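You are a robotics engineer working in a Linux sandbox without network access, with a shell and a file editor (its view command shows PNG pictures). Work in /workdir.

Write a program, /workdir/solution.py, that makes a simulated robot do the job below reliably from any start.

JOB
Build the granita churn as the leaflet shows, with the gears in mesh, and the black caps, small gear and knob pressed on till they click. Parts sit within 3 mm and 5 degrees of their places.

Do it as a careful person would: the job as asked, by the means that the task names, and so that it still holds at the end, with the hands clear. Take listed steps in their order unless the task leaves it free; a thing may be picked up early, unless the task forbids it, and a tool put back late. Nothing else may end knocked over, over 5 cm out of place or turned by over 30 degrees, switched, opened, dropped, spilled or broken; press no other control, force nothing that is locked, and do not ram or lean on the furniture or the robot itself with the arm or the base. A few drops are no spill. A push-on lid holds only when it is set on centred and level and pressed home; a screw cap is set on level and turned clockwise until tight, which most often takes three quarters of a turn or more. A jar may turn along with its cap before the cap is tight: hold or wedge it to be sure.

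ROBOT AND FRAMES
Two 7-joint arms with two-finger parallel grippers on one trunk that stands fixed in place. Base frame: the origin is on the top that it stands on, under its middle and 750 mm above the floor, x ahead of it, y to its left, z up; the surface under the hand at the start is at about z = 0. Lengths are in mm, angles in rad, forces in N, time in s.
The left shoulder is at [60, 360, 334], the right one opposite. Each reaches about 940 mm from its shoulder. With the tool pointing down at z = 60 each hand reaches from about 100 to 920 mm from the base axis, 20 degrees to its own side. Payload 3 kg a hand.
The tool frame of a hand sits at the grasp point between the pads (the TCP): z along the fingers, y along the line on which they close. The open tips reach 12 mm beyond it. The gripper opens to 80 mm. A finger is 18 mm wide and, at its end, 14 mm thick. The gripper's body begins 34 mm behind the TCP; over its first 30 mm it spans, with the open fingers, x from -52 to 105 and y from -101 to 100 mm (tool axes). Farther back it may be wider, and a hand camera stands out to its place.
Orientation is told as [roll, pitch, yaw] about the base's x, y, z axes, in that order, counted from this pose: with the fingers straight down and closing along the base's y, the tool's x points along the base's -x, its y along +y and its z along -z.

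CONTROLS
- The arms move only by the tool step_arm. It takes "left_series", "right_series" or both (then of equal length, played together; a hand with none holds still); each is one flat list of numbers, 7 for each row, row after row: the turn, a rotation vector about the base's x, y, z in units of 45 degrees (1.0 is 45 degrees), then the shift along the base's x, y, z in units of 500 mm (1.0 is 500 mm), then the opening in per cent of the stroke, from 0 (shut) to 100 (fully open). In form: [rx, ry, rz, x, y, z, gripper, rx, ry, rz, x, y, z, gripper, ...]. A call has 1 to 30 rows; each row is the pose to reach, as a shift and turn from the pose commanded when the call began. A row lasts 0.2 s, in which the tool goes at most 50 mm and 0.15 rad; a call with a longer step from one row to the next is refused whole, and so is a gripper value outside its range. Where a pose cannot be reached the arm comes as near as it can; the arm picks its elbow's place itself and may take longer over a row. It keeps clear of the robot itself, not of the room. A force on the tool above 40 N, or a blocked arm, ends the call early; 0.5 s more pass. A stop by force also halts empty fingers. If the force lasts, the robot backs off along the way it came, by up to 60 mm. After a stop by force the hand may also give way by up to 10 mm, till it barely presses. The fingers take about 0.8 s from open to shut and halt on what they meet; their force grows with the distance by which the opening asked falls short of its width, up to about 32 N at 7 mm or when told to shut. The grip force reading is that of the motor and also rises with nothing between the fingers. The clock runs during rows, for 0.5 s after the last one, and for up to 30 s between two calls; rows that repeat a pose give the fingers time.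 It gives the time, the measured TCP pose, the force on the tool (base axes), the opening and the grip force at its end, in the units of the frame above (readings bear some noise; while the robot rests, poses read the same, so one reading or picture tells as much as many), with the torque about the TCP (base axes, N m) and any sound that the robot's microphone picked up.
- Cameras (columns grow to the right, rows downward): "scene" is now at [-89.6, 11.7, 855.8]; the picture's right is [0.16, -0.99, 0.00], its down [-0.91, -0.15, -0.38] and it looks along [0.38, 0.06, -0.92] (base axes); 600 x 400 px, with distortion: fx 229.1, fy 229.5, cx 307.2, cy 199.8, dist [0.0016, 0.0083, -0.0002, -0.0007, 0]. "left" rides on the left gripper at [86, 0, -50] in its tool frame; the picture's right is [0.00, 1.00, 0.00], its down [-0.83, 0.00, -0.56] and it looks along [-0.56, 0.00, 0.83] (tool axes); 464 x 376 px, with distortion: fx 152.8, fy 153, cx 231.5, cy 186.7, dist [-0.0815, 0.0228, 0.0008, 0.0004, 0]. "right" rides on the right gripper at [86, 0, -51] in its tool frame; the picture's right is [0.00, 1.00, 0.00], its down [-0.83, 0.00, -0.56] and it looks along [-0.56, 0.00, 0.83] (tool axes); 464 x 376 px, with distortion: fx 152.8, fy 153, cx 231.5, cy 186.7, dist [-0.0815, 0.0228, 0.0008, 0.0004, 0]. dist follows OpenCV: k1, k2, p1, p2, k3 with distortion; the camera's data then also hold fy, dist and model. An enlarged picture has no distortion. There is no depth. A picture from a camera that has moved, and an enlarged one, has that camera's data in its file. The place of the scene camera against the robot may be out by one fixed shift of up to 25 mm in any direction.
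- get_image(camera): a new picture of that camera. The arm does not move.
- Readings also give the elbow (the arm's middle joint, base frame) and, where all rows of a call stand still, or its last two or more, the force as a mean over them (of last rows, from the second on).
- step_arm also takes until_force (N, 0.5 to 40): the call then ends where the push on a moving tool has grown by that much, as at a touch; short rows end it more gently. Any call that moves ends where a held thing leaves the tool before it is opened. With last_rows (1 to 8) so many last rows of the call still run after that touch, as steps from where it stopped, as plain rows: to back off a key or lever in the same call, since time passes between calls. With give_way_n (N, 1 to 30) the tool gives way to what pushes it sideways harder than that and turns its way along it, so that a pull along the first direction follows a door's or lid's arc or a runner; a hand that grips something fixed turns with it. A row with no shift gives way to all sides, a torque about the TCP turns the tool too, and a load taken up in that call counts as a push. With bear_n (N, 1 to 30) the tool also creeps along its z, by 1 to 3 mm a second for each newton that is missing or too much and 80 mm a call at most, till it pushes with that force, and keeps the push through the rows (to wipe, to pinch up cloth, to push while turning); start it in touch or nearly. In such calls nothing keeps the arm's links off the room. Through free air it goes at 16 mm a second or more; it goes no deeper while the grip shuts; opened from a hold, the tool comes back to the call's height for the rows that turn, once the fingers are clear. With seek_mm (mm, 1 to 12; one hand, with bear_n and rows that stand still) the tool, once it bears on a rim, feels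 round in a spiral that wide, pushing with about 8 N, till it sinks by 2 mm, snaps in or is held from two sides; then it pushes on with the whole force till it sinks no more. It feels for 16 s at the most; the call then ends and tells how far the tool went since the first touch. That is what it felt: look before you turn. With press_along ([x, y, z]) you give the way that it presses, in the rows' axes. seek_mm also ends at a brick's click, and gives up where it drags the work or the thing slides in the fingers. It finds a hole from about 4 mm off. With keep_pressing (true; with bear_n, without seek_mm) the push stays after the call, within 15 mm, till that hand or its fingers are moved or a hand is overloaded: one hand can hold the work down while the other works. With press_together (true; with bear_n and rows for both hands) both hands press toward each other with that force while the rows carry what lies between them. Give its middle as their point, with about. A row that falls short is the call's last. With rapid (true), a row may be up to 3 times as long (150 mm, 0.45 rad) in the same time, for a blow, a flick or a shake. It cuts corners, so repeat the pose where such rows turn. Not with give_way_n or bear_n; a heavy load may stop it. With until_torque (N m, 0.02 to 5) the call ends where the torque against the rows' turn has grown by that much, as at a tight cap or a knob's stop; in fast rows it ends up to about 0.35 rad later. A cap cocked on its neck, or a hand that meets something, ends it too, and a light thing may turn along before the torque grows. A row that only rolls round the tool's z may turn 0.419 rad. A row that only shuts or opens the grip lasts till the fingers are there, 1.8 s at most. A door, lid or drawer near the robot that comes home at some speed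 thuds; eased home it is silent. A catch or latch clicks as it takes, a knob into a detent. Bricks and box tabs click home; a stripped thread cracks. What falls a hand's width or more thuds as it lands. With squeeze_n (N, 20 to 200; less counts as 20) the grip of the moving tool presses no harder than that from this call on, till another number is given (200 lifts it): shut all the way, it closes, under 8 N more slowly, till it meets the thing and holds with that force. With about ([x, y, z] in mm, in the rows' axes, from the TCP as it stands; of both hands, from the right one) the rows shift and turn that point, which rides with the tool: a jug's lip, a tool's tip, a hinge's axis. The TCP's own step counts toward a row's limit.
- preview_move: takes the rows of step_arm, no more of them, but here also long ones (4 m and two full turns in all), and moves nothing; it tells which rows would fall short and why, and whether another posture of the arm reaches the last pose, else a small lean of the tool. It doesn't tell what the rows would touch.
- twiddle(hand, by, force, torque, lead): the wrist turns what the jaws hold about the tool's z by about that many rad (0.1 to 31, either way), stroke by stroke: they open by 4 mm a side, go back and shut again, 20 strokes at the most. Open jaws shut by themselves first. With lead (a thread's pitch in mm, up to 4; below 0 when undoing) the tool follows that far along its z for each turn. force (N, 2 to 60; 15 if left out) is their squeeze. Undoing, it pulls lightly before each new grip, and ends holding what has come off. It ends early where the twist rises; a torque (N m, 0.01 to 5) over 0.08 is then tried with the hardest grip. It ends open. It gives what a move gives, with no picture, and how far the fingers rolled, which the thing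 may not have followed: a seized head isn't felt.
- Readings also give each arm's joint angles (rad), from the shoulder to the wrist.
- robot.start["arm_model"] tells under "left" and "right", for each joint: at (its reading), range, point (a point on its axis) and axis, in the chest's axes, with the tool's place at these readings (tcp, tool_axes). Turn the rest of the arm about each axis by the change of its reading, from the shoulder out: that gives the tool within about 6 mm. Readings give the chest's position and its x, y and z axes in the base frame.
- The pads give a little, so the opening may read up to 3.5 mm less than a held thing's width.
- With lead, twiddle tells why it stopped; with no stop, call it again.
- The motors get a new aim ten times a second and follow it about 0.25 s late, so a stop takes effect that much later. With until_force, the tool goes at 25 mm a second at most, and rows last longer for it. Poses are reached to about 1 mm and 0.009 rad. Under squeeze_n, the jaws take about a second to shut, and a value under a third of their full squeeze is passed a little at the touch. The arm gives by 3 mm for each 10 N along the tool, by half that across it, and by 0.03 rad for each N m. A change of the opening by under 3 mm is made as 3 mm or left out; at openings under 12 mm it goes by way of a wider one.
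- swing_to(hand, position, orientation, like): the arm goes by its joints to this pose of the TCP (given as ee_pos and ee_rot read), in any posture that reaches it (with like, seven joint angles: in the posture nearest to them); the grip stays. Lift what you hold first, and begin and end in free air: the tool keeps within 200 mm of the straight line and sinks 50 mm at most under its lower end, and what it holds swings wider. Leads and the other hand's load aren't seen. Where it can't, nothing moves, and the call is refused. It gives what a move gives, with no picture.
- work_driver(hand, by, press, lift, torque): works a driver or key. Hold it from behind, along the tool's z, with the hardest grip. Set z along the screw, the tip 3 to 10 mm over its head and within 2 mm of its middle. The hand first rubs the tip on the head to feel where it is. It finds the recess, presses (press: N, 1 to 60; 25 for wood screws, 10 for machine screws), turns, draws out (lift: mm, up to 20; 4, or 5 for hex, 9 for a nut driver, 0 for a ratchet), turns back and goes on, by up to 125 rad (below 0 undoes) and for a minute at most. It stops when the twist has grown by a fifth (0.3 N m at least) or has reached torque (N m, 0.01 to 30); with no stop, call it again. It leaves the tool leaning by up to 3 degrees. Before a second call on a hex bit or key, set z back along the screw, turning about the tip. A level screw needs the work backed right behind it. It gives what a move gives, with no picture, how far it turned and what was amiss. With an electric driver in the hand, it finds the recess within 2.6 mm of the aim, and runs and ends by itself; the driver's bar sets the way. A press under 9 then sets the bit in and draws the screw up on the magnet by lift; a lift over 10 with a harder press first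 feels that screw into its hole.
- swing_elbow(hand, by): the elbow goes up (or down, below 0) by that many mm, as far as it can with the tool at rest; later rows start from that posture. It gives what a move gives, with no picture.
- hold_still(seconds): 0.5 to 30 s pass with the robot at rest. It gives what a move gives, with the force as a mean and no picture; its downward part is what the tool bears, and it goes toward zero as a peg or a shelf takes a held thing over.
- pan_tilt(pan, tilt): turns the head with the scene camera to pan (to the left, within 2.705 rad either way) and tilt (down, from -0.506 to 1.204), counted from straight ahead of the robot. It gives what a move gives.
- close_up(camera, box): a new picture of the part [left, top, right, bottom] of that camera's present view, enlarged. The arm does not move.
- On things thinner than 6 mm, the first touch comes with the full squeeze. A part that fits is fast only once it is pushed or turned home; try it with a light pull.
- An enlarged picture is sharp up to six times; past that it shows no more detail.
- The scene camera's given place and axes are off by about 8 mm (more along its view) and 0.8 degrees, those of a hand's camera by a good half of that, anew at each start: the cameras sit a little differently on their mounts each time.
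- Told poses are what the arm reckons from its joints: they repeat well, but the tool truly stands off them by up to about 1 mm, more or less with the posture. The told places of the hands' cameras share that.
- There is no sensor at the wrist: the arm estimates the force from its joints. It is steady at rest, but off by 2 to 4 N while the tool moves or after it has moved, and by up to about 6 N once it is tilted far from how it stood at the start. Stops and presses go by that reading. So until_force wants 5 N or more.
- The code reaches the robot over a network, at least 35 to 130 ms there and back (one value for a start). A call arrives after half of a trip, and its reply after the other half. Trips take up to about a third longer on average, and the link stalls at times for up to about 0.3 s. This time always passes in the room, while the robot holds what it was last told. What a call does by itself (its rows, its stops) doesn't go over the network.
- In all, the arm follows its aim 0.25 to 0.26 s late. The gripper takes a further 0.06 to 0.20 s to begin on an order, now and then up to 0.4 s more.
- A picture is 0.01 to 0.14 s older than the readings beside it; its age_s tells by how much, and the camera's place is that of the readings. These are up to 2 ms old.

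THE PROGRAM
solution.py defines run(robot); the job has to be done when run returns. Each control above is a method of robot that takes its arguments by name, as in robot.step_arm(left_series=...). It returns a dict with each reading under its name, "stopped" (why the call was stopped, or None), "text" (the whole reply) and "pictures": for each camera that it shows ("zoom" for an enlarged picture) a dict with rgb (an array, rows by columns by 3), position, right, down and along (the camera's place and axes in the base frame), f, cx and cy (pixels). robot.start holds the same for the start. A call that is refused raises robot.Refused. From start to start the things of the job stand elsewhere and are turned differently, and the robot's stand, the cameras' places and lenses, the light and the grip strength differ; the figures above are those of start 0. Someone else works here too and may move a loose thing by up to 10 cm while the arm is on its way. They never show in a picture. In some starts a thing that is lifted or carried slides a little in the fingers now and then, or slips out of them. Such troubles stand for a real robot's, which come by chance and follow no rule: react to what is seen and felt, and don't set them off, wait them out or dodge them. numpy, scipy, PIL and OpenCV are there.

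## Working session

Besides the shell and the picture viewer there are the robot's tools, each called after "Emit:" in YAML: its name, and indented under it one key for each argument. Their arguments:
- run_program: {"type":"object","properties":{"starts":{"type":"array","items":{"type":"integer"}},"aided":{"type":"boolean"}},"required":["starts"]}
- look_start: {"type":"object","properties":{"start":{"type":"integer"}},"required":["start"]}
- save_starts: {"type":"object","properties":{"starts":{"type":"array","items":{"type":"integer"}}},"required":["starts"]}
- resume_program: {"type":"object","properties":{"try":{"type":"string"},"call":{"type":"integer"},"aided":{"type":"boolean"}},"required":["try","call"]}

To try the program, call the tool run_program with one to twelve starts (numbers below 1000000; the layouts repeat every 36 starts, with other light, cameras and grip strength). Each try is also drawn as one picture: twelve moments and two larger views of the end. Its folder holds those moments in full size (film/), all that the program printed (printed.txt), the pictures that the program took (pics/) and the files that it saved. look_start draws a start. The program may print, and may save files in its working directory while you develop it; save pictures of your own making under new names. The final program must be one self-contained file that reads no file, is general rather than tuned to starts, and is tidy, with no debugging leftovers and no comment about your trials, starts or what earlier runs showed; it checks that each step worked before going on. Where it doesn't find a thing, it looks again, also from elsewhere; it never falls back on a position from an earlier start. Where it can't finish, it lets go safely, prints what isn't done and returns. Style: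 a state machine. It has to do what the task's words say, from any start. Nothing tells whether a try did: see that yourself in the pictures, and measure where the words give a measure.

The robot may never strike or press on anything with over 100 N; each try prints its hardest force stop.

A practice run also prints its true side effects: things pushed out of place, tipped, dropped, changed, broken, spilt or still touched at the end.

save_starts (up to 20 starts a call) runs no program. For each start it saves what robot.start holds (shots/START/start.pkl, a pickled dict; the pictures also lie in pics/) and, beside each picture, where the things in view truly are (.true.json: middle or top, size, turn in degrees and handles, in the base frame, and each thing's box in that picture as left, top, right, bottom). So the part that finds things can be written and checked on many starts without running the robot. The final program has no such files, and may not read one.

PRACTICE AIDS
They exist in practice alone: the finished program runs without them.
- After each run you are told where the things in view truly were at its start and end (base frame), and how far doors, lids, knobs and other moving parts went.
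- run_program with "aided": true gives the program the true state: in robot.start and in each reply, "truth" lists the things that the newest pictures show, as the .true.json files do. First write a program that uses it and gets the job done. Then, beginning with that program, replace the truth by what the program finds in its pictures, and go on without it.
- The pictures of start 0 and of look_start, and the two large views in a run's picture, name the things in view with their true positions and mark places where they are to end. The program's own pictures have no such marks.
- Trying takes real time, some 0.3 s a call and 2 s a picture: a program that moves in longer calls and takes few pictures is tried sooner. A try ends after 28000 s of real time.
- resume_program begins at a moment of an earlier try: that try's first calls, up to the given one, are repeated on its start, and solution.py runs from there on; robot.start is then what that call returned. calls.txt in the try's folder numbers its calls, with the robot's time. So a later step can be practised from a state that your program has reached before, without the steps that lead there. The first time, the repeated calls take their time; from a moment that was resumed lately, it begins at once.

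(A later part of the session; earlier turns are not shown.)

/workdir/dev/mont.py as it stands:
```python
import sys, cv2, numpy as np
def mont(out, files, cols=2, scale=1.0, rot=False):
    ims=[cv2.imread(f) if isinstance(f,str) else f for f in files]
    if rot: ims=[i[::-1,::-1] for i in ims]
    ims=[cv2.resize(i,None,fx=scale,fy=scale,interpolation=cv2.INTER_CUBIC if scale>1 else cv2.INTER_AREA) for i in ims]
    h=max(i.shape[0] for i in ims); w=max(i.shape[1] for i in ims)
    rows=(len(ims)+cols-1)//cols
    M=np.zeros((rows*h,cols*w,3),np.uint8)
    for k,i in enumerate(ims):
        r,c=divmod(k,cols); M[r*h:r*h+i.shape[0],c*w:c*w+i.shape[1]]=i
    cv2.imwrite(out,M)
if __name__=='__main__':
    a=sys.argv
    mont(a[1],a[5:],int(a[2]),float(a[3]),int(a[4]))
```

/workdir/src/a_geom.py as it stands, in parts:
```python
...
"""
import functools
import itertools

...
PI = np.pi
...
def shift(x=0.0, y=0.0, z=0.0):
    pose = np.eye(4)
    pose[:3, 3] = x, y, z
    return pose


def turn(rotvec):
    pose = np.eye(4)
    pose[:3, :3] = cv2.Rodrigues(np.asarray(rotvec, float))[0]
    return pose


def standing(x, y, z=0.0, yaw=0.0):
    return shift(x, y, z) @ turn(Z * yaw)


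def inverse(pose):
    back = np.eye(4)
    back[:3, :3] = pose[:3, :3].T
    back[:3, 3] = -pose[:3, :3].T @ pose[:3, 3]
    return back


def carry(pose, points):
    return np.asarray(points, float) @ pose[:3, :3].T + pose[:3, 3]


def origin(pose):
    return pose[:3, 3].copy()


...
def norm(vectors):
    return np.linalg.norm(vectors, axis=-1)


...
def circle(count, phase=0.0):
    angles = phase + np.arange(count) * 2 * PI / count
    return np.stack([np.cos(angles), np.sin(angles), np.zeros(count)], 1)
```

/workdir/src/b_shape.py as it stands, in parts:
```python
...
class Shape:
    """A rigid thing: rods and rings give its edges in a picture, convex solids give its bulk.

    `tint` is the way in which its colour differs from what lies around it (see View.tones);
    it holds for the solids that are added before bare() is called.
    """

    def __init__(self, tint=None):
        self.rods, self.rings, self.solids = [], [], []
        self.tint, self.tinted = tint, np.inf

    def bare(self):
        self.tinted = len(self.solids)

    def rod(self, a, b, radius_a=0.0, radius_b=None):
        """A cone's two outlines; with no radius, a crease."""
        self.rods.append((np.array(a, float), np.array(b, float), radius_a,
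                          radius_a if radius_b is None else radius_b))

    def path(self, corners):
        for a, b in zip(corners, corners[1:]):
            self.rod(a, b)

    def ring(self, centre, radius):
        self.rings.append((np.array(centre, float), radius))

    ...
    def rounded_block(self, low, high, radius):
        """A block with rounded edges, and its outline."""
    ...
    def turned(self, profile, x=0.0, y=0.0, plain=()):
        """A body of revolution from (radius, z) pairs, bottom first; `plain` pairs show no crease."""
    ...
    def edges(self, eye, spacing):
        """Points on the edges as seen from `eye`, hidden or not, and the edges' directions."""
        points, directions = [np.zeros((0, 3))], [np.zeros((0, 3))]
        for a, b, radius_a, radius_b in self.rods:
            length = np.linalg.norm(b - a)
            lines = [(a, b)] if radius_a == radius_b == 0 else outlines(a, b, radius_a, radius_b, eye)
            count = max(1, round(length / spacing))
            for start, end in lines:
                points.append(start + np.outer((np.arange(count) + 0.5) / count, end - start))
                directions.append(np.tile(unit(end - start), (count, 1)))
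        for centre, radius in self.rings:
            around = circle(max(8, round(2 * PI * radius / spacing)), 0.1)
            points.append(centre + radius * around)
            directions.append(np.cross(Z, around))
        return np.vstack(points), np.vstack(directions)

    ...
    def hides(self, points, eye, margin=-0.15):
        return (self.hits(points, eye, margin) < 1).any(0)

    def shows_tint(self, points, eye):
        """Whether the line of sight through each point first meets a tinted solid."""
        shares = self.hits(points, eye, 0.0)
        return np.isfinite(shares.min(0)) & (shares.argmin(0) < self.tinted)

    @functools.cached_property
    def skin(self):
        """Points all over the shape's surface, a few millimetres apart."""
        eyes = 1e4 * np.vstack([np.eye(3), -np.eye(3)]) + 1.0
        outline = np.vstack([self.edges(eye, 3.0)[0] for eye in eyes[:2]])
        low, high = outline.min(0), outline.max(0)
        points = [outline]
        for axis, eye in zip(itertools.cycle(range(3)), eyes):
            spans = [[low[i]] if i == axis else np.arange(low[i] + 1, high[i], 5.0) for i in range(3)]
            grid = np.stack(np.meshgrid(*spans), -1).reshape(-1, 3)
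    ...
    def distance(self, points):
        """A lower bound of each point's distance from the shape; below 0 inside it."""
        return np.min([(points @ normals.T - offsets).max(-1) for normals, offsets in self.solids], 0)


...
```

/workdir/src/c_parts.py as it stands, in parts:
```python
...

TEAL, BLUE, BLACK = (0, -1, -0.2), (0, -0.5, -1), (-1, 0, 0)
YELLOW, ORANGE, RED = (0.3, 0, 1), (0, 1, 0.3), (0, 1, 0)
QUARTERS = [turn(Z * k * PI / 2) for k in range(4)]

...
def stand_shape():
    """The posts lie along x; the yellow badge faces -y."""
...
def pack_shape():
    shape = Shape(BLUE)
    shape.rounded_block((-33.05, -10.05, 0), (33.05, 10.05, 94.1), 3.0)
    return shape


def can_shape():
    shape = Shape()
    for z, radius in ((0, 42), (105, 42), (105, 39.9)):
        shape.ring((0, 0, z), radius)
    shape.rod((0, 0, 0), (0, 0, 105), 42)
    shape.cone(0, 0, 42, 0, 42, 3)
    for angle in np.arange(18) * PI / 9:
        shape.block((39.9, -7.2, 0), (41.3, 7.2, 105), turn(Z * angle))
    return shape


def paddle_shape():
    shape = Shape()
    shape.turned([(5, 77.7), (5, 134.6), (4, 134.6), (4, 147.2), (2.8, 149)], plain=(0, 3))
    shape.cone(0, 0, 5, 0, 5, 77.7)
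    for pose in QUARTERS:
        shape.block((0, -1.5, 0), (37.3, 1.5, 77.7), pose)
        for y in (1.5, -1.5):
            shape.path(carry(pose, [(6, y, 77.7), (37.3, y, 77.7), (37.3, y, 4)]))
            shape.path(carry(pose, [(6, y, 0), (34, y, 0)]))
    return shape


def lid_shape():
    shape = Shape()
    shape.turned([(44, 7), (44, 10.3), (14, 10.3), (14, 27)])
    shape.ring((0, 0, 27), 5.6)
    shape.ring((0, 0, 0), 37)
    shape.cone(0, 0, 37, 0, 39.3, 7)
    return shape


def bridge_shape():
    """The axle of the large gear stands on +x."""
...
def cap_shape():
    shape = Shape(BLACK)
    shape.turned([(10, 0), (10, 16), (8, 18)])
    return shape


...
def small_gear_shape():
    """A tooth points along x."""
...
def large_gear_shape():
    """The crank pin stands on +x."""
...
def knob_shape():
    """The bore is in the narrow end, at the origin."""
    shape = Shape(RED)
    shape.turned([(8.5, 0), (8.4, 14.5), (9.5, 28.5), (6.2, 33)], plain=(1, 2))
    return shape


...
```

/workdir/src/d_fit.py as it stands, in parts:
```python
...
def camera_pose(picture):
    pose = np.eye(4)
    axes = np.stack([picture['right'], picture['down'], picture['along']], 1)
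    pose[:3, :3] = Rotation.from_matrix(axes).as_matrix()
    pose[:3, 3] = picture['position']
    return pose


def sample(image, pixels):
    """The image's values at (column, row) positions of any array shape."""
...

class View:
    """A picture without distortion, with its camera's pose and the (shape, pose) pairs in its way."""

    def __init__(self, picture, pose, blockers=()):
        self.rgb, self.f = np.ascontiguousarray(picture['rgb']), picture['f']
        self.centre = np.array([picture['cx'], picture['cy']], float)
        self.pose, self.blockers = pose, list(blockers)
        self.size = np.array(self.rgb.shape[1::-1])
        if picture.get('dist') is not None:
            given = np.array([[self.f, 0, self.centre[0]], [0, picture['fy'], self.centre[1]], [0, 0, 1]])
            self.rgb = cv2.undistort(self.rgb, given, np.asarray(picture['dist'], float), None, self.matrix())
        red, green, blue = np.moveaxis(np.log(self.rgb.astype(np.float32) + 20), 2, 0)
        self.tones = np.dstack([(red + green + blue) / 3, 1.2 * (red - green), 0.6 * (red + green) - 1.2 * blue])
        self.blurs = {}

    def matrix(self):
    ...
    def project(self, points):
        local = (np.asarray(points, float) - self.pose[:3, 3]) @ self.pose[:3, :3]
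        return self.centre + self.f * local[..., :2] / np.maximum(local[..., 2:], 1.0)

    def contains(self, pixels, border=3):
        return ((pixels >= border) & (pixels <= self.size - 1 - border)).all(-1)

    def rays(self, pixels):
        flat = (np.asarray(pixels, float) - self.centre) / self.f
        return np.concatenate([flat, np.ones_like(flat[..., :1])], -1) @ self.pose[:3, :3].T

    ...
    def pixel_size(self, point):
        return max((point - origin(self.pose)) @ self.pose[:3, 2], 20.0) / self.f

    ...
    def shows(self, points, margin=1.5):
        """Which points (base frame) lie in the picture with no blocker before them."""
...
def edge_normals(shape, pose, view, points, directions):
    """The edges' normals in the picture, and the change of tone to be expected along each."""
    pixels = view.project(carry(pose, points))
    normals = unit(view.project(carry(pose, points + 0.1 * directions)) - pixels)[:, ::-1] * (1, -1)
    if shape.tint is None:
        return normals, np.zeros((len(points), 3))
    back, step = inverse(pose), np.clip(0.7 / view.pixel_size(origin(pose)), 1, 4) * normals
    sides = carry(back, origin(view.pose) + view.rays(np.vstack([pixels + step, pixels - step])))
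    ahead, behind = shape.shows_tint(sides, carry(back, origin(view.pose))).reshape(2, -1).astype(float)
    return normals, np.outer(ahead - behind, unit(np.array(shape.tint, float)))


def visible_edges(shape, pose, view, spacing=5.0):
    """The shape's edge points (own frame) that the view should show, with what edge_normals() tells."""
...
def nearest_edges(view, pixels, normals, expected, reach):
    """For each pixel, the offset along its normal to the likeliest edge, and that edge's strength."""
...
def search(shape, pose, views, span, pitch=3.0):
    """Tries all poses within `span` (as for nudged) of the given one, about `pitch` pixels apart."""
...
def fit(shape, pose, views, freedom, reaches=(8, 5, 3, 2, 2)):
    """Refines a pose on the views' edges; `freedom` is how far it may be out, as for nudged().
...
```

View /tmp/a.png

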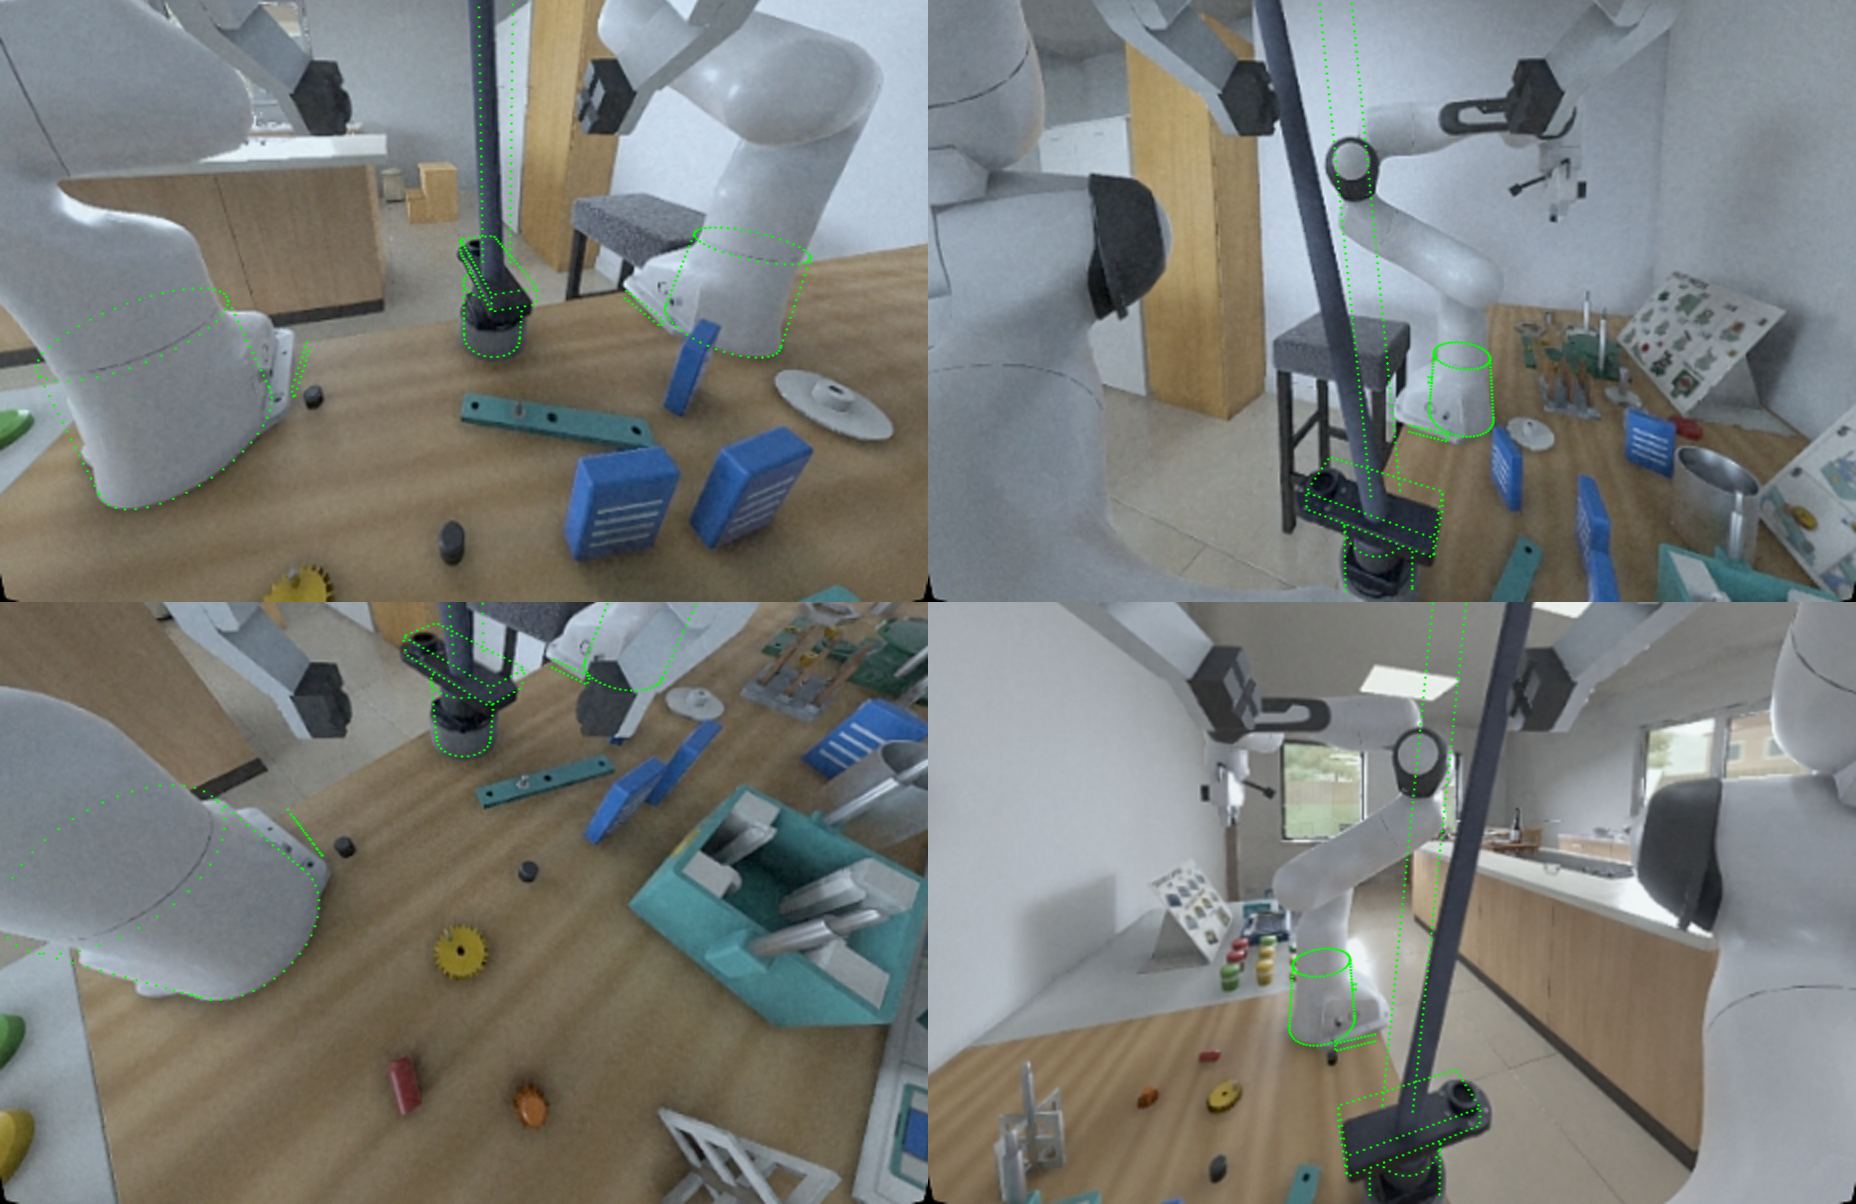

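```bash
cd /workdir && cat > /tmp/c.py <<'E'
import sys;sys.path.insert(0,'dev')
from lib import *
ims=[]
for n in (0,2,6,10):
    S=pickle.load(open(f'runs/007_start{n}/shots.pkl','rb'))
    I=np.full((520,520,3),255,np.uint8)
    for k in range(-3,4): cv2.line(I,(260+int(k*90),0),(260+int(k*90),520),(200,200,200));cv2.line(I,(0,300+int(k*90)),(520,300+int(k*90)),(200,200,200))
    for s in S:
        if s['tag']!='survey':continue
        im=cv2.GaussianBlur(s['rgb'].astype(np.float32),(0,0),0.8)
        r,g,b=np.moveaxis(np.log(im+8),2,0);t=np.dstack([(r+g+b)/3,1.2*(r-g),0.6*(r+g)-1.2*b])
        gr=norm(np.dstack([norm(np.gradient(t,axis=0)[...,1:]),norm(np.gradient(t,axis=1)[...,1:])]))<0.06
        t=t[gr];m=(t[:,2]>0.28)&(t[:,1]>0.1)&(t[:,1]<0.5);w=np.median(t[m],0)
        d=t-w+(0,0.26,0.52)
        u=np.clip((260+d[:,1]*180).astype(int),0,519);v=np.clip((300-d[:,2]*180).astype(int),0,519)
        I[v,u]=(255*(im[gr][:,::-1]/255)**0.8)
    ims.append(I)
mont('/tmp/a.png',ims,4,0.9)
E
python3 /tmp/c.py
```

```text
(no output)
```

View /tmp/a.png

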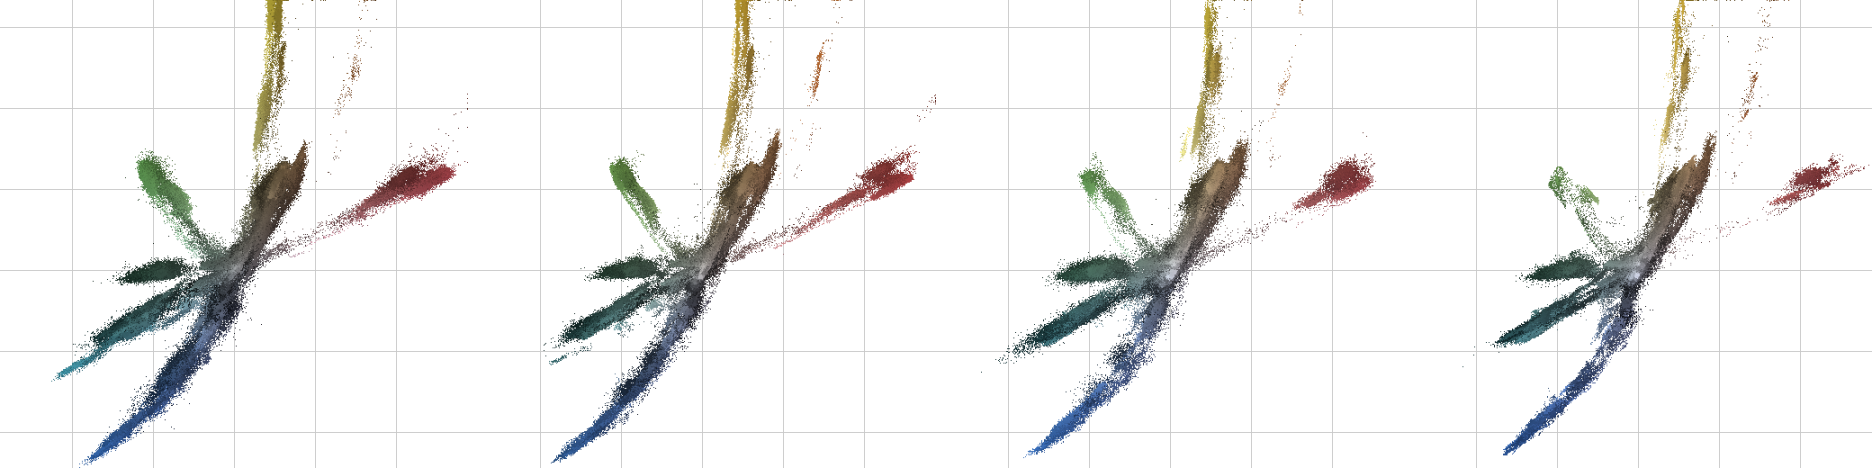

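```bash
cd /workdir && python3 - <<'E'
s=open('src/b_shape.py').read()
s=s.replace('''    `tint` is the way in which its colour differs from what lies around it (see View.tones);
    it holds for the solids that are added before bare() is called.
    """

    def __init__(self, tint=None):
        self.rods, self.rings, self.solids = [], [], []
        self.tint, self.tinted = tint, np.inf

    def bare(self):
        self.tinted = len(self.solids)
''','''    Its `paint` holds for the solids that are added before bare() is called.
    """

    def __init__(self, paint=None):
        self.rods, self.rings, self.solids = [], [], []
        self.paint, self.painted = paint, np.inf

    def bare(self):
        self.painted = len(self.solids)

    def moved(self, pose):
        """The same shape, told in another frame."""
        shape, axes = Shape(self.paint), pose[:3, :3]
        shape.painted = self.painted
        shape.rods = [(carry(pose, a), carry(pose, b), *radii) for a, b, *radii in self.rods]
        shape.rings = [(carry(pose, centre), radius, axes @ own) for centre, radius, own in self.rings]
        shape.solids = [(normals @ axes.T, offsets + normals @ axes.T @ origin(pose)) for normals, offsets in self.solids]
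        return shape
''')
s=s.replace("self.rings.append((np.array(centre, float), radius))","self.rings.append((np.array(centre, float), radius, np.eye(3)))")
s=s.replace('''        for centre, radius in self.rings:
            around = circle(max(8, round(2 * PI * radius / spacing)), 0.1)
            points.append(centre + radius * around)
            directions.append(np.cross(Z, around))''','''        for centre, radius, axes in self.rings:
            around = circle(max(8, round(2 * PI * radius / spacing)), 0.1) @ axes.T
            points.append(centre + radius * around)
            directions.append(np.cross(axes[:, 2], around))''')
s=s.replace('''    def shows_tint(self, points, eye):
        """Whether the line of sight through each point first meets a tinted solid."""''','''    def shows_paint(self, points, eye):
        """Whether the line of sight through each point first meets a painted solid."""''').replace("< self.tinted)","< self.painted)")
open('src/b_shape.py','w').write(s)

s=open('src/c_parts.py').read()
s=s.replace('''TEAL, BLUE, BLACK = (0, -1, -0.2), (0, -0.5, -1), (-1, 0, 0)
YELLOW, ORANGE, RED = (0.3, 0, 1), (0, 1, 0.3), (0, 1, 0)
''','''ANY = (-999, 999)
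# Hue (degrees), saturation and lightness are counted against the bench's wood (see View.colours);
# `tint` is the way in which View.tones change at an edge, from whatever lies around to this paint.
Paint = collections.namedtuple('Paint', 'hue saturation lightness tint')
TEAL = Paint((197, 222), (0.25, 9), ANY, (0, -1, -0.2))
BLUE = Paint((222, 255), (0.45, 9), ANY, (0, -0.5, -1))
YELLOW = Paint((72, 95), (0.85, 9), ANY, (0.3, 0, 1))
ORANGE = Paint((42, 71), (0.85, 9), ANY, (0, 1, 0.3))
RED = Paint((5, 42), (0.55, 9), ANY, (0, 1, 0))
BLACK = Paint(ANY, (-1, 0.42), (-9, -0.4), (-1, 0, 0))
WHITE = Paint(ANY, (-1, 0.22), (-0.1, 9), None)
GREY = Paint(ANY, (-1, 0.3), ANY, None)
WOOD = Paint((50, 78), (0.38, 0.76), ANY, None)

''')
s=s.replace('''def can_shape():
    shape = Shape()''','''def can_shape():
    shape = Shape(GREY)''').replace('''def paddle_shape():
    shape = Shape()''','''def paddle_shape():
    shape = Shape(GREY)''').replace('''def lid_shape():
    shape = Shape()''','''def lid_shape():
    shape = Shape(WHITE)''')
s=s.replace('''@functools.cache
def hand_shape''','''def trunk_shape(shoulders):
    """The camera's mast and the arms' feet."""
    shape = Shape()
    shape.turned([(45, 0), (45, 85)])
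    shape.rounded_block((-92, -27, 83), (74, 27, 107), 0.0)
    shape.rod((0, 0, 105), (-140, 0, 800), 16)
    for x, y, _ in shoulders:
        shape.turned([(73, 0), (60, 140), (62, 260)], x, y)
        shape.rounded_block((x - 150, y - 92, 0), (x - 12, y + 92, 25), 0.0)
        shape.rounded_block((x - 140, y - 72, 25), (x - 20, y + 72, 80), 0.0)
    return shape


@functools.cache
def hand_shape''')
open('src/c_parts.py','w').write(s)

s=open('src/a_geom.py').read()
s=s.replace("import functools\n","import collections\nimport functools\n")
open('src/a_geom.py','w').write(s)

s=open('src/d_fit.py').read()
s=s.replace('''class View:
''','''def tones_of(rgb, floor):
    """Lightness and two colour differences, all as logarithms so that shade hardly alters the colour."""
    red, green, blue = np.moveaxis(np.log(rgb.astype(np.float32) + floor), 2, 0)
    return np.dstack([(red + green + blue) / 3, 1.2 * (red - green), 0.6 * (red + green) - 1.2 * blue])


def wood_tone(tones, guess=(0.24, 0.5), spread=0.3):
    """The median tone of the pixels whose colour is near the guess; None if there are few."""
    pixels = tones[::4, ::4].reshape(-1, 3)
    for width in (spread, 0.1):
        near = pixels[norm(pixels[:, 1:] - guess) < width]
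        if len(near) < 0.04 * len(pixels):
            return None
        tone = np.median(near, 0)
        guess = tone[1:]
    return tone


def window(values, limits, soft):
    return np.clip(np.minimum(values - limits[0], limits[1] - values) / soft + 0.5, 0, 1)


class View:
''')
s=s.replace('''    def __init__(self, picture, pose, blockers=()):''','''    def __init__(self, picture, pose, blockers=(), wood=None):''')
s=s.replace('''        red, green, blue = np.moveaxis(np.log(self.rgb.astype(np.float32) + 20), 2, 0)
        self.tones = np.dstack([(red + green + blue) / 3, 1.2 * (red - green), 0.6 * (red + green) - 1.2 * blue])
        self.blurs = {}
''','''        self.tones, self.wood = tones_of(self.rgb, 20), wood
        self.blurs, self.likenesses = {}, {}

    @functools.cached_property
    def colours(self):
        """Hue and saturation, with the wood as white balance, and lightness against the wood nearby."""
        tones = tones_of(cv2.GaussianBlur(self.rgb.astype(np.float32), (0, 0), 0.8), 8)
        wood = wood_tone(tones) if self.wood is None else wood_tone(tones, self.wood[1:], 0.12)
        if wood is not None:
            self.wood = wood
        elif self.wood is None:
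            self.wood = np.array([np.median(tones[..., 0]), 0.24, 0.5])
        light, a, b = np.moveaxis(tones - self.wood.astype(np.float32), 2, 0)
        wooden = (np.hypot(a, b) < 0.12).astype(np.float32)
        nearby = cv2.blur(light * wooden, (61, 61)) / (cv2.blur(wooden, (61, 61)) + 0.03)
        return np.degrees(np.arctan2(b + 0.52, a + 0.26)) % 360, np.hypot(a + 0.26, b + 0.52), light - nearby

    def likeness(self, paint):
        """0 to 1 for each pixel: how much it looks like the paint."""
        if paint not in self.likenesses:
            shares = [window(*each) for each in zip(self.colours, paint, (8, 0.14, 0.25))]
            self.likenesses[paint] = np.prod(shares, 0).astype(np.float32)
        return self.likenesses[paint]
''')
s=s.replace("    if shape.tint is None:","    if shape.paint.tint is None:").replace("shape.shows_tint(","shape.shows_paint(").replace("np.array(shape.tint, float)","np.array(shape.paint.tint, float)")
s+='''

def evidence(shape, pose, view):
    """How far a view bears a pose out: by the edges, by the paint, and how much of the shape it shows."""
    points, normals, expected = visible_edges(shape, pose, view)
    if len(points) < 8:
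        return 0.0, 0.0, 0.0
    offsets, strength = nearest_edges(view, view.project(carry(pose, points)), normals, expected, 3)
    support = np.mean((strength > 0.2) * np.clip(2 - np.abs(offsets) / 0.9, 0, 1))
    outline = view.project(carry(pose, shape.skin))
    low, high = outline.min(0), outline.max(0)
    pitch = (high - low).max() / 22
    pixels = np.stack(np.meshgrid(*[np.arange(a - 3 * pitch, b + 3 * pitch, pitch) for a, b in zip(low, high)]), -1)
    back, eye = inverse(pose), origin(view.pose)
    depth = view.pixel_size(carry(pose, shape.skin.mean(0))) * view.f
    sights = (eye + view.rays(pixels) * depth).reshape(-1, 3)
    inside = shape.shows_paint(carry(back, sights), carry(back, eye)).reshape(pixels.shape[:2])
    around = ndimage.binary_dilation(inside, iterations=3) & ~ndimage.binary_dilation(inside)
    shown = view.shows(sights).reshape(inside.shape)
    like = sample(view.likeness(shape.paint), pixels)
    inner, outer = [like[mask & shown].sum() / max((mask & shown).sum(), 1) for mask in (inside, around)]
    return float(support), float(inner - 0.7 * outer), (inside & shown).sum() / max(inside.sum(), 1)
'''
open('src/d_fit.py','w').write(s)
E
cat > src/g_survey.py <<'E'


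# ---------------------------------------------------------------- finding the parts on the bench

CELL = 3.0
BENCH = np.stack(np.meshgrid(np.arange(-20, 720, CELL), np.arange(-1000, 700, CELL), indexing='ij'), -1)
ON_BENCH = np.array([1, 1, 0, 0, 0, 1.0])
KNOB_LYING = shift(-16.5, 0, 8.5) @ turn(Y * np.radians(88))


class Rest:
    """A way in which a kind of part lies on the bench: `pose` takes the part's frame to one on the bench.

    It is looked for at the height `level`, and looks the same again after a turn by `period`.
    """

    def __init__(self, shape, level, period, pose=np.eye(4)):
        self.shape, self.level, self.period, self.pose = shape.moved(pose), level, period, pose
        self.radius = norm(self.shape.skin[:, :2]).max()

    def stencil(self, yaw):
        """Weights on the bench's cells that respond to the outline at this turn."""
        reach = np.arange(-np.ceil(self.radius / CELL) - 6, np.ceil(self.radius / CELL) + 7) * CELL
        points = np.stack(np.meshgrid(reach, reach, [self.level], indexing='ij'), -1)[:, :, 0]
        inside = ndimage.binary_fill_holes(self.shape.distance(carry(turn(-Z * yaw), points)) < 1.5)
        around = ndimage.binary_dilation(inside, iterations=6) & ~ndimage.binary_dilation(inside, iterations=2)
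        return (inside / inside.sum() - 0.9 * around / around.sum()).astype(np.float32)


def paint_map(views, paint, level):
    """For each cell of the bench, the share of the views that show the paint at that height over it."""
    points = np.concatenate([BENCH, np.full(BENCH.shape[:2] + (1,), level)], -1)
    total, count = np.zeros((2,) + BENCH.shape[:2], np.float32)
    for view in views:
        pixels = view.project(points)
        seen = view.contains(pixels)
        total[seen] += sample(view.likeness(paint), pixels[seen])
        count += seen
    return total / (count + 0.5)


def proposals(rest, views, count):
    """The likeliest poses of a part, judged by its paint alone."""
    share = paint_map(views, rest.shape.paint, rest.level)
    yaws = np.arange(0, min(rest.period, PI) - 0.01, 0.2 if rest.radius < 60 else 0.1) if rest.period else [0.0]
    scores = np.array([cv2.filter2D(share, -1, rest.stencil(yaw), borderType=cv2.BORDER_REPLICATE) for yaw in yaws])
    best, poses = scores.max(0), []
    while len(poses) < count and best.max() > 0.08:
        cell = np.unravel_index(best.argmax(), best.shape)
        poses.append(standing(*BENCH[cell], 0, yaws[scores[:, cell[0], cell[1]].argmax()]))
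        best[norm(BENCH - BENCH[cell]) < np.clip(1.3 * rest.radius, 20, 42)] = 0
    return poses


def merit(shape, pose, views):
    """0 to 1: how well the two best views bear a pose out."""
    marks = sorted(support * np.sqrt(max(paint, 0)) * min(1.0, 1.5 * shown)
                   for support, paint, shown in (evidence(shape, pose, view) for view in views))
    return float(np.mean(marks[-2:])) if marks else 0.0


def settle(rest, pose, views, span=8.0):
    """Fits a part that lies on the bench within `span` of a pose; returns the pose and its merit."""
    middle = carry(pose, rest.shape.skin.mean(0))
    views = sorted((view for view in views if view.contains(view.project(middle), 8)),
                   key=lambda view: norm(origin(view.pose) - middle))[:4]
    if not views:
        return pose, 0.0
    freedom = ON_BENCH * (span, span, 0, 0, 0, bool(rest.period) * min(0.25, 1.2 * span / rest.radius))
    pose = search(rest.shape, pose, views, freedom)
    pose = fit(rest.shape, pose, views, freedom, (4, 3, 2, 2))[0]
    return pose, merit(rest.shape, pose, views)
E
cat > dev/data.py <<'E'
from lib import *
np.set_printoptions(precision=2,suppress=True,linewidth=200)
RESTS={'churn stand':(Rest(stand_shape(),80,PI),1),'chiller pack':(Rest(pack_shape(),80,PI),4),'freezing can':(Rest(can_shape(),103,0),1),'churn paddle':(Rest(paddle_shape(),70,PI/2),1),'can lid':(Rest(lid_shape(),9,0),1),'gear bridge':(Rest(bridge_shape(),6,2*PI),1),'large gear':(Rest(large_gear_shape(),8,0),1),'locking cap':(Rest(cap_shape(),12,0),2),'small gear':(Rest(small_gear_shape(),10,0),1),'crank knob':(Rest(knob_shape(),9,2*PI,KNOB_LYING),1)}
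def load(d):
    S=pickle.load(open(d+'/shots.pkl','rb'));T=pickle.load(open(d+'/truth.pkl','rb'));return S,T
E
cat > /tmp/d.py <<'E'
import sys,time;sys.path.insert(0,'dev')
from data import *
for d in sys.argv[1:]:
    S,T=load(d);V=[View(s,camera_pose(s)) for s in S if s['tag']=='survey']
    for name,(rest,cnt) in RESTS.items():
        t0=time.time();tr=np.array([t['centre'][:2] for t in T if t['name']==name]);o=[]
        P=proposals(rest,V,cnt+4);t1=time.time()
        for p in P:
            q,m=settle(rest,p,V);e=norm(tr-origin(q)[:2]).min()
            o.append(f'[{m:.2f} {e:.0f}]' if e<12 else f'{m:.2f}@{origin(q)[:2].round().astype(int).tolist()}')
        print(d[-2:],name,f'{t1-t0:.1f}+{time.time()-t1:.1f}s',*o)
E
python3 /tmp/d.py runs/007_start{0,2,6,10}
```

```text
t0 churn stand 0.9+0.9s 0.29@[392, -21] 0.33@[389, 41] 0.31@[363, 6] 0.38@[422, 6] 0.19@[347, -25]
t0 chiller pack 0.3+0.4s [0.86 4] [0.94 4] [0.90 4] [0.84 5] 0.40@[137, -860] 0.36@[233, -878] 0.38@[164, -986] 0.34@[279, -904]
t0 freezing can 0.2+0.1s [0.82 4] 0.13@[76, -300] 0.09@[81, 300] 0.19@[87, -406] 0.15@[87, 366]
t0 churn paddle 0.2+0.3s [0.83 4] 0.32@[690, 338] 0.18@[692, -333] 0.17@[690, -209] 0.41@[440, 54]
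t0 can lid 0.2+0.2s [0.96 5] 0.40@[438, 547] 0.31@[438, 437] 0.24@[55, 415] 0.24@[54, -418]
t0 gear bridge 0.4+0.2s [0.75 6] 0.55@[168, 55] 0.50@[137, -17] 0.46@[181, 86] 0.33@[334, -5]
t0 large gear 0.2+0.5s 0.57@[111, -652] [0.80 6] 0.58@[111, -567] 0.55@[202, -652] 0.46@[202, -565]
t0 locking cap 0.2+0.1s [0.81 5] [0.81 7] 0.41@[18, -10] 0.45@[16, 0] 0.34@[156, -830] 0.36@[248, -829]
t0 small gear 0.2+0.2s [0.83 5] 0.33@[354, -267] 0.22@[493, 450] 0.20@[291, 638]
t0 crank knob 0.3+0.1s [0.76 6] 0.43@[36, -638] 0.46@[531, 461] 0.41@[36, -752] 0.42@[492, 460]
t2 churn stand 0.8+0.8s [0.83 2] 0.24@[357, -118] 0.25@[356, -194] 0.24@[310, -151] 0.14@[304, -113]
t2 chiller pack 0.3+0.3s [0.72 6] [0.78 2] [0.56 6] [0.76 9] 0.17@[516, -1010] 0.42@[162, -960] 0.29@[159, -1009] 0.30@[461, -127]
t2 freezing can 0.2+0.1s [0.64 3] 0.16@[81, -299] 0.10@[78, 299] 0.17@[84, 361] 0.18@[68, -410]
t2 churn paddle 0.2+0.3s [0.82 3] 0.08@[685, -444] 0.13@[685, 218] 0.11@[681, 288] 0.12@[686, 166]
t2 can lid 0.2+0.1s [0.84 3] 0.39@[435, 391] 0.24@[49, 419] 0.26@[436, 278] 0.21@[52, -411]
t2 gear bridge 0.4+0.2s [0.68 2] 0.47@[124, -223] 0.48@[161, -147] 0.46@[178, -114] 0.33@[104, -262]
t2 large gear 0.1+0.4s [0.83 4] 0.48@[103, -715] 0.46@[107, -797] 0.35@[196, -803] 0.37@[195, -716]
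t2 locking cap 0.1+0.1s [0.75 1] [0.81 2] 0.31@[18, -5] 0.54@[148, -988] 0.32@[198, -960] 0.38@[388, -189]
t2 small gear 0.1+0.3s [0.82 2] 0.19@[487, 303] 0.22@[491, 294] [0.47 9]
t2 crank knob 0.3+0.1s [0.87 2] 0.27@[32, -879] 0.20@[29, -801] 0.52@[511, 289] 0.48@[515, 325]
t6 churn stand 0.8+0.8s [0.84 3] 0.34@[372, -336] 0.28@[370, -416] 0.24@[310, -341] 0.27@[310, -400]
t6 chiller pack 0.3+0.3s [0.83 1] [0.89 2] [0.89 0] [0.80 2] 0.35@[129, -177] 0.32@[158, -255] 0.18@[317, 6] 0.30@[425, -66]
t6 freezing can 0.1+0.2s [0.79 2] 0.14@[81, -296] 0.13@[75, 297] 0.19@[82, -402] 0.18@[71, 408]
t6 churn paddle 0.2+0.2s [0.85 2] 0.15@[688, -92] 0.11@[687, 16] 0.21@[685, -42] 0.35@[339, -419]
t6 can lid 0.1+0.1s [0.94 2] 0.42@[440, 140] 0.26@[53, 413] 0.17@[48, -413] 0.15@[48, 305]
t6 gear bridge 0.4+0.3s [0.74 2] 0.54@[246, -332] 0.52@[246, -412] 0.45@[246, -303] 0.43@[246, -453]
t6 large gear 0.1+0.4s 0.50@[106, -964] 0.40@[199, -967] [0.62 2] 0.21@[279, 401] 0.24@[278, 231]
t6 locking cap 0.1+0.1s [0.86 1] [0.77 4] 0.39@[19, 4] 0.38@[405, -423] 0.34@[19, 9] 0.44@[340, 644]
t6 small gear 0.1+0.2s [0.81 1] 0.20@[494, 53] [0.54 5]
t6 crank knob 0.3+0.1s 0.59@[517, 75] 0.60@[525, 46] [0.81 2] 0.52@[497, 54] 0.50@[576, 374]
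10 churn stand 0.7+0.8s [0.71 9] 0.26@[382, -478] 0.24@[354, -518] 0.18@[314, -482] 0.27@[345, -449]
10 chiller pack 0.3+0.4s [0.86 8] [0.87 8] [0.82 7] [0.84 8] 0.23@[211, -470] 0.22@[201, -403] 0.25@[368, -175] 0.33@[383, -243]
10 freezing can 0.1+0.1s [0.80 6] 0.14@[68, 411] 0.09@[81, 300] 0.11@[81, -311] 0.14@[86, -362]
10 churn paddle 0.2+0.2s [0.77 5] 0.17@[706, -95] 0.25@[385, -514] 0.33@[401, -443] 0.27@[697, -260]
10 can lid 0.1+0.1s [0.92 8] 0.39@[441, 39] 0.24@[49, -418] 0.14@[51, 306] 0.13@[45, -315]
10 gear bridge 0.4+0.3s [0.88 8] 0.49@[315, -696] 0.47@[367, -630] 0.28@[286, -733] 0.34@[394, -590]
10 large gear 0.1+0.5s [0.68 8] 0.21@[277, 138] 0.17@[279, 306] 0.15@[218, 223] 0.15@[367, -434]
10 locking cap 0.1+0.1s [0.78 8] [0.78 8] 0.30@[18, 15] 0.35@[19, -4] 0.40@[345, 541] 0.39@[418, 319]
10 small gear 0.1+0.2s [0.78 10] 0.20@[491, -43] 0.21@[492, -39] 0.16@[498, -25]
10 crank knob 0.2+0.1s [0.83 8] 0.50@[532, -44] 0.53@[496, -45] 0.44@[522, -59] 0.45@[508, -27]
```

```bash
cd /workdir && python3 - <<'E'
s=open('src/g_survey.py').read()
old=s[s.index("    def stencil"):s.index("def paint_map")]
new='''    @functools.cached_property
    def stencil(self):
        """Weights, a millimetre apart, that respond to the paint as it shows from straight above."""
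        reach = np.arange(-np.ceil(self.radius) - 21, np.ceil(self.radius) + 22)
        points = np.stack(np.meshgrid(reach, reach, [0], indexing='ij'), -1).reshape(-1, 3)
        inside = np.concatenate([self.shape.shows_paint(chunk, Z * 1e5) for chunk in np.array_split(points, 20)])
        apart = ndimage.distance_transform_edt(~inside.reshape(len(reach), -1))
        inside, around = apart < 1.5, (apart > 6) & (apart < 20)
        return (inside / inside.sum() - 0.9 * around / around.sum()).astype(np.float32)

    def response(self, share, yaw):
        size = len(self.stencil)
        cells = 2 * int(size / CELL / 2) + 1
        warp = cv2.getRotationMatrix2D((size // 2, size // 2), np.degrees(yaw), 1 / CELL)
        warp[:, 2] += cells // 2 - size // 2
        weights = cv2.warpAffine(cv2.GaussianBlur(self.stencil, (0, 0), CELL / 2), warp, (cells, cells))
        return cv2.filter2D(share, -1, weights * CELL ** 2, borderType=cv2.BORDER_REPLICATE)


'''
s=s.replace(old,new).replace("cv2.filter2D(share, -1, rest.stencil(yaw), borderType=cv2.BORDER_REPLICATE) for","rest.response(share, yaw) for")
open('src/g_survey.py','w').write(s)
E
python3 /tmp/d.py runs/007_start{0,2,6,10} | cut -c1-130
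```

```text
t0 churn stand 0.7+0.9s [0.84 4] 0.28@[390, 56] 0.33@[381, -17] 0.30@[356, 25] 0.16@[342, 68]
t0 chiller pack 0.3+0.3s [0.86 4] [0.90 4] [0.94 4] [0.51 3] 0.40@[137, -860] 0.39@[233, -879] 0.38@[164, -986] 0.35@[279, -904]
t0 freezing can 0.2+0.2s [0.82 5] 0.13@[76, -300] 0.09@[81, 300] 0.16@[87, 365] 0.21@[84, -407]
t0 churn paddle 0.2+0.3s [0.83 4] 0.37@[346, -31] 0.33@[423, 60] 0.30@[267, 492] 0.41@[346, 62]
t0 can lid 0.2+0.2s [0.96 5] 0.40@[438, 547] 0.31@[438, 437] 0.23@[55, 415] 0.24@[54, -418]
t0 gear bridge 0.4+0.3s [0.75 6] 0.55@[168, 55] 0.50@[137, -17] 0.46@[181, 86] 0.34@[333, -4]
t0 large gear 0.2+0.5s [0.80 6] 0.57@[111, -652] 0.58@[111, -567] 0.55@[202, -652] 0.46@[202, -565]
t0 locking cap 0.2+0.1s [0.80 5] 0.42@[19, -10] [0.81 7] 0.47@[16, 0] 0.34@[156, -830] 0.36@[248, -829]
t0 small gear 0.2+0.2s [0.83 5] 0.33@[354, -267] 0.22@[493, 450] 0.11@[286, 645]
t0 crank knob 0.3+0.1s [0.76 6] 0.45@[37, -664] 0.43@[36, -638] 0.50@[528, 474] 0.45@[500, 447]
t2 churn stand 0.5+0.9s [0.81 2] 0.27@[355, -113] 0.29@[356, -190] 0.23@[326, -132] 0.25@[321, -171]
t2 chiller pack 0.3+0.4s [0.78 2] [0.72 6] [0.56 6] [0.78 8] 0.17@[516, -1010] 0.40@[161, -960] 0.29@[159, -1009] 0.30@[461, -127]
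t2 freezing can 0.2+0.2s [0.64 3] 0.16@[81, -299] 0.16@[84, 361] 0.18@[68, -410] 0.10@[78, 299]
t2 churn paddle 0.2+0.3s [0.81 3] 0.32@[397, -118] 0.32@[299, -203] 0.33@[387, -206] 0.33@[315, -101]
t2 can lid 0.2+0.2s [0.84 3] 0.40@[435, 390] 0.24@[49, 419] 0.21@[52, -411] 0.27@[436, 278]
t2 gear bridge 0.4+0.3s [0.68 2] 0.47@[124, -223] 0.48@[161, -147] 0.46@[178, -114] 0.31@[373, -140]
t2 large gear 0.2+0.4s [0.83 4] 0.48@[103, -715] 0.46@[107, -797] 0.35@[196, -803] 0.37@[195, -716]
t2 locking cap 0.2+0.1s [0.75 1] [0.81 2] 0.31@[18, -5] 0.32@[198, -960] 0.54@[148, -988] 0.38@[388, -189]
t2 small gear 0.2+0.3s [0.82 2] 0.22@[489, 300] 0.16@[498, 329] [0.47 9] 0.22@[491, 294]
t2 crank knob 0.3+0.1s [0.84 3] 0.37@[29, -870] 0.40@[35, -788] 0.36@[29, -895] 0.24@[30, -809]
t6 churn stand 0.5+0.8s [0.84 3] 0.34@[372, -333] 0.29@[371, -421] 0.29@[339, -364] 0.22@[307, -388]
t6 chiller pack 0.3+0.3s [0.89 2] [0.83 1] [0.80 2] [0.89 0] 0.35@[129, -177] 0.32@[158, -255] 0.19@[316, 0] 0.30@[425, -66]
t6 freezing can 0.1+0.1s [0.79 2] 0.14@[81, -296] 0.13@[75, 297] 0.19@[82, -402] 0.16@[87, 357]
t6 churn paddle 0.2+0.3s [0.85 2] 0.39@[410, -346] 0.34@[331, -430] 0.43@[426, -440] 0.34@[320, -342]
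t6 can lid 0.1+0.2s [0.94 2] 0.44@[441, 141] 0.26@[53, 413] 0.17@[48, -413] 0.15@[48, 305]
t6 gear bridge 0.3+0.3s [0.74 2] 0.54@[246, -332] 0.52@[246, -412] 0.45@[246, -303] 0.43@[246, -453]
t6 large gear 0.1+0.5s 0.47@[106, -963] 0.40@[199, -967] [0.62 2] 0.23@[292, 409] 0.22@[284, 227]
t6 locking cap 0.2+0.1s [0.86 1] [0.77 4] 0.39@[19, 4] 0.34@[19, 9] 0.44@[340, 644] 0.38@[405, -423]
t6 small gear 0.2+0.3s [0.81 1] 0.23@[491, 54] [0.54 5] 0.22@[500, 77]
t6 crank knob 0.3+0.1s 0.54@[521, 76] 0.63@[504, 71] 0.59@[515, 42] [0.81 2] 0.50@[576, 374]
10 churn stand 0.5+0.9s [0.74 8] 0.29@[334, -509] 0.24@[371, -509] 0.26@[339, -441] 0.32@[369, -451]
10 chiller pack 0.3+0.4s [0.86 8] [0.87 8] [0.81 7] [0.84 8] 0.23@[211, -470] 0.25@[201, -403] 0.21@[367, -175] 0.32@[467, -173]
10 freezing can 0.1+0.1s [0.84 8] 0.14@[68, 411] 0.09@[81, 300] 0.10@[80, -311] 0.16@[86, -364]
10 churn paddle 0.2+0.3s [0.77 5] 0.25@[385, -514] 0.31@[297, -441] 0.30@[303, -515] 0.33@[401, -443]
10 can lid 0.1+0.1s [0.92 8] 0.39@[441, 39] 0.24@[49, -418] 0.14@[51, 306] 0.13@[45, -315]
10 gear bridge 0.3+0.3s [0.88 8] 0.49@[315, -696] 0.47@[367, -630] 0.28@[286, -733] 0.34@[394, -590]
10 large gear 0.1+0.5s [0.68 8] 0.21@[284, 145] 0.19@[292, 293] 0.20@[228, 211] 0.15@[367, -434]
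10 locking cap 0.1+0.1s [0.78 8] [0.78 8] 0.30@[18, 15] 0.35@[19, -4] 0.40@[345, 541] 0.39@[418, 319]
10 small gear 0.1+0.2s [0.78 11] 0.20@[492, -42] 0.16@[499, -24] 0.58@[183, -306] 0.12@[692, -794]
10 crank knob 0.2+0.1s [0.83 8] 0.42@[528, -35] 0.44@[497, -49] 0.54@[501, -32] 0.44@[525, -57]
```

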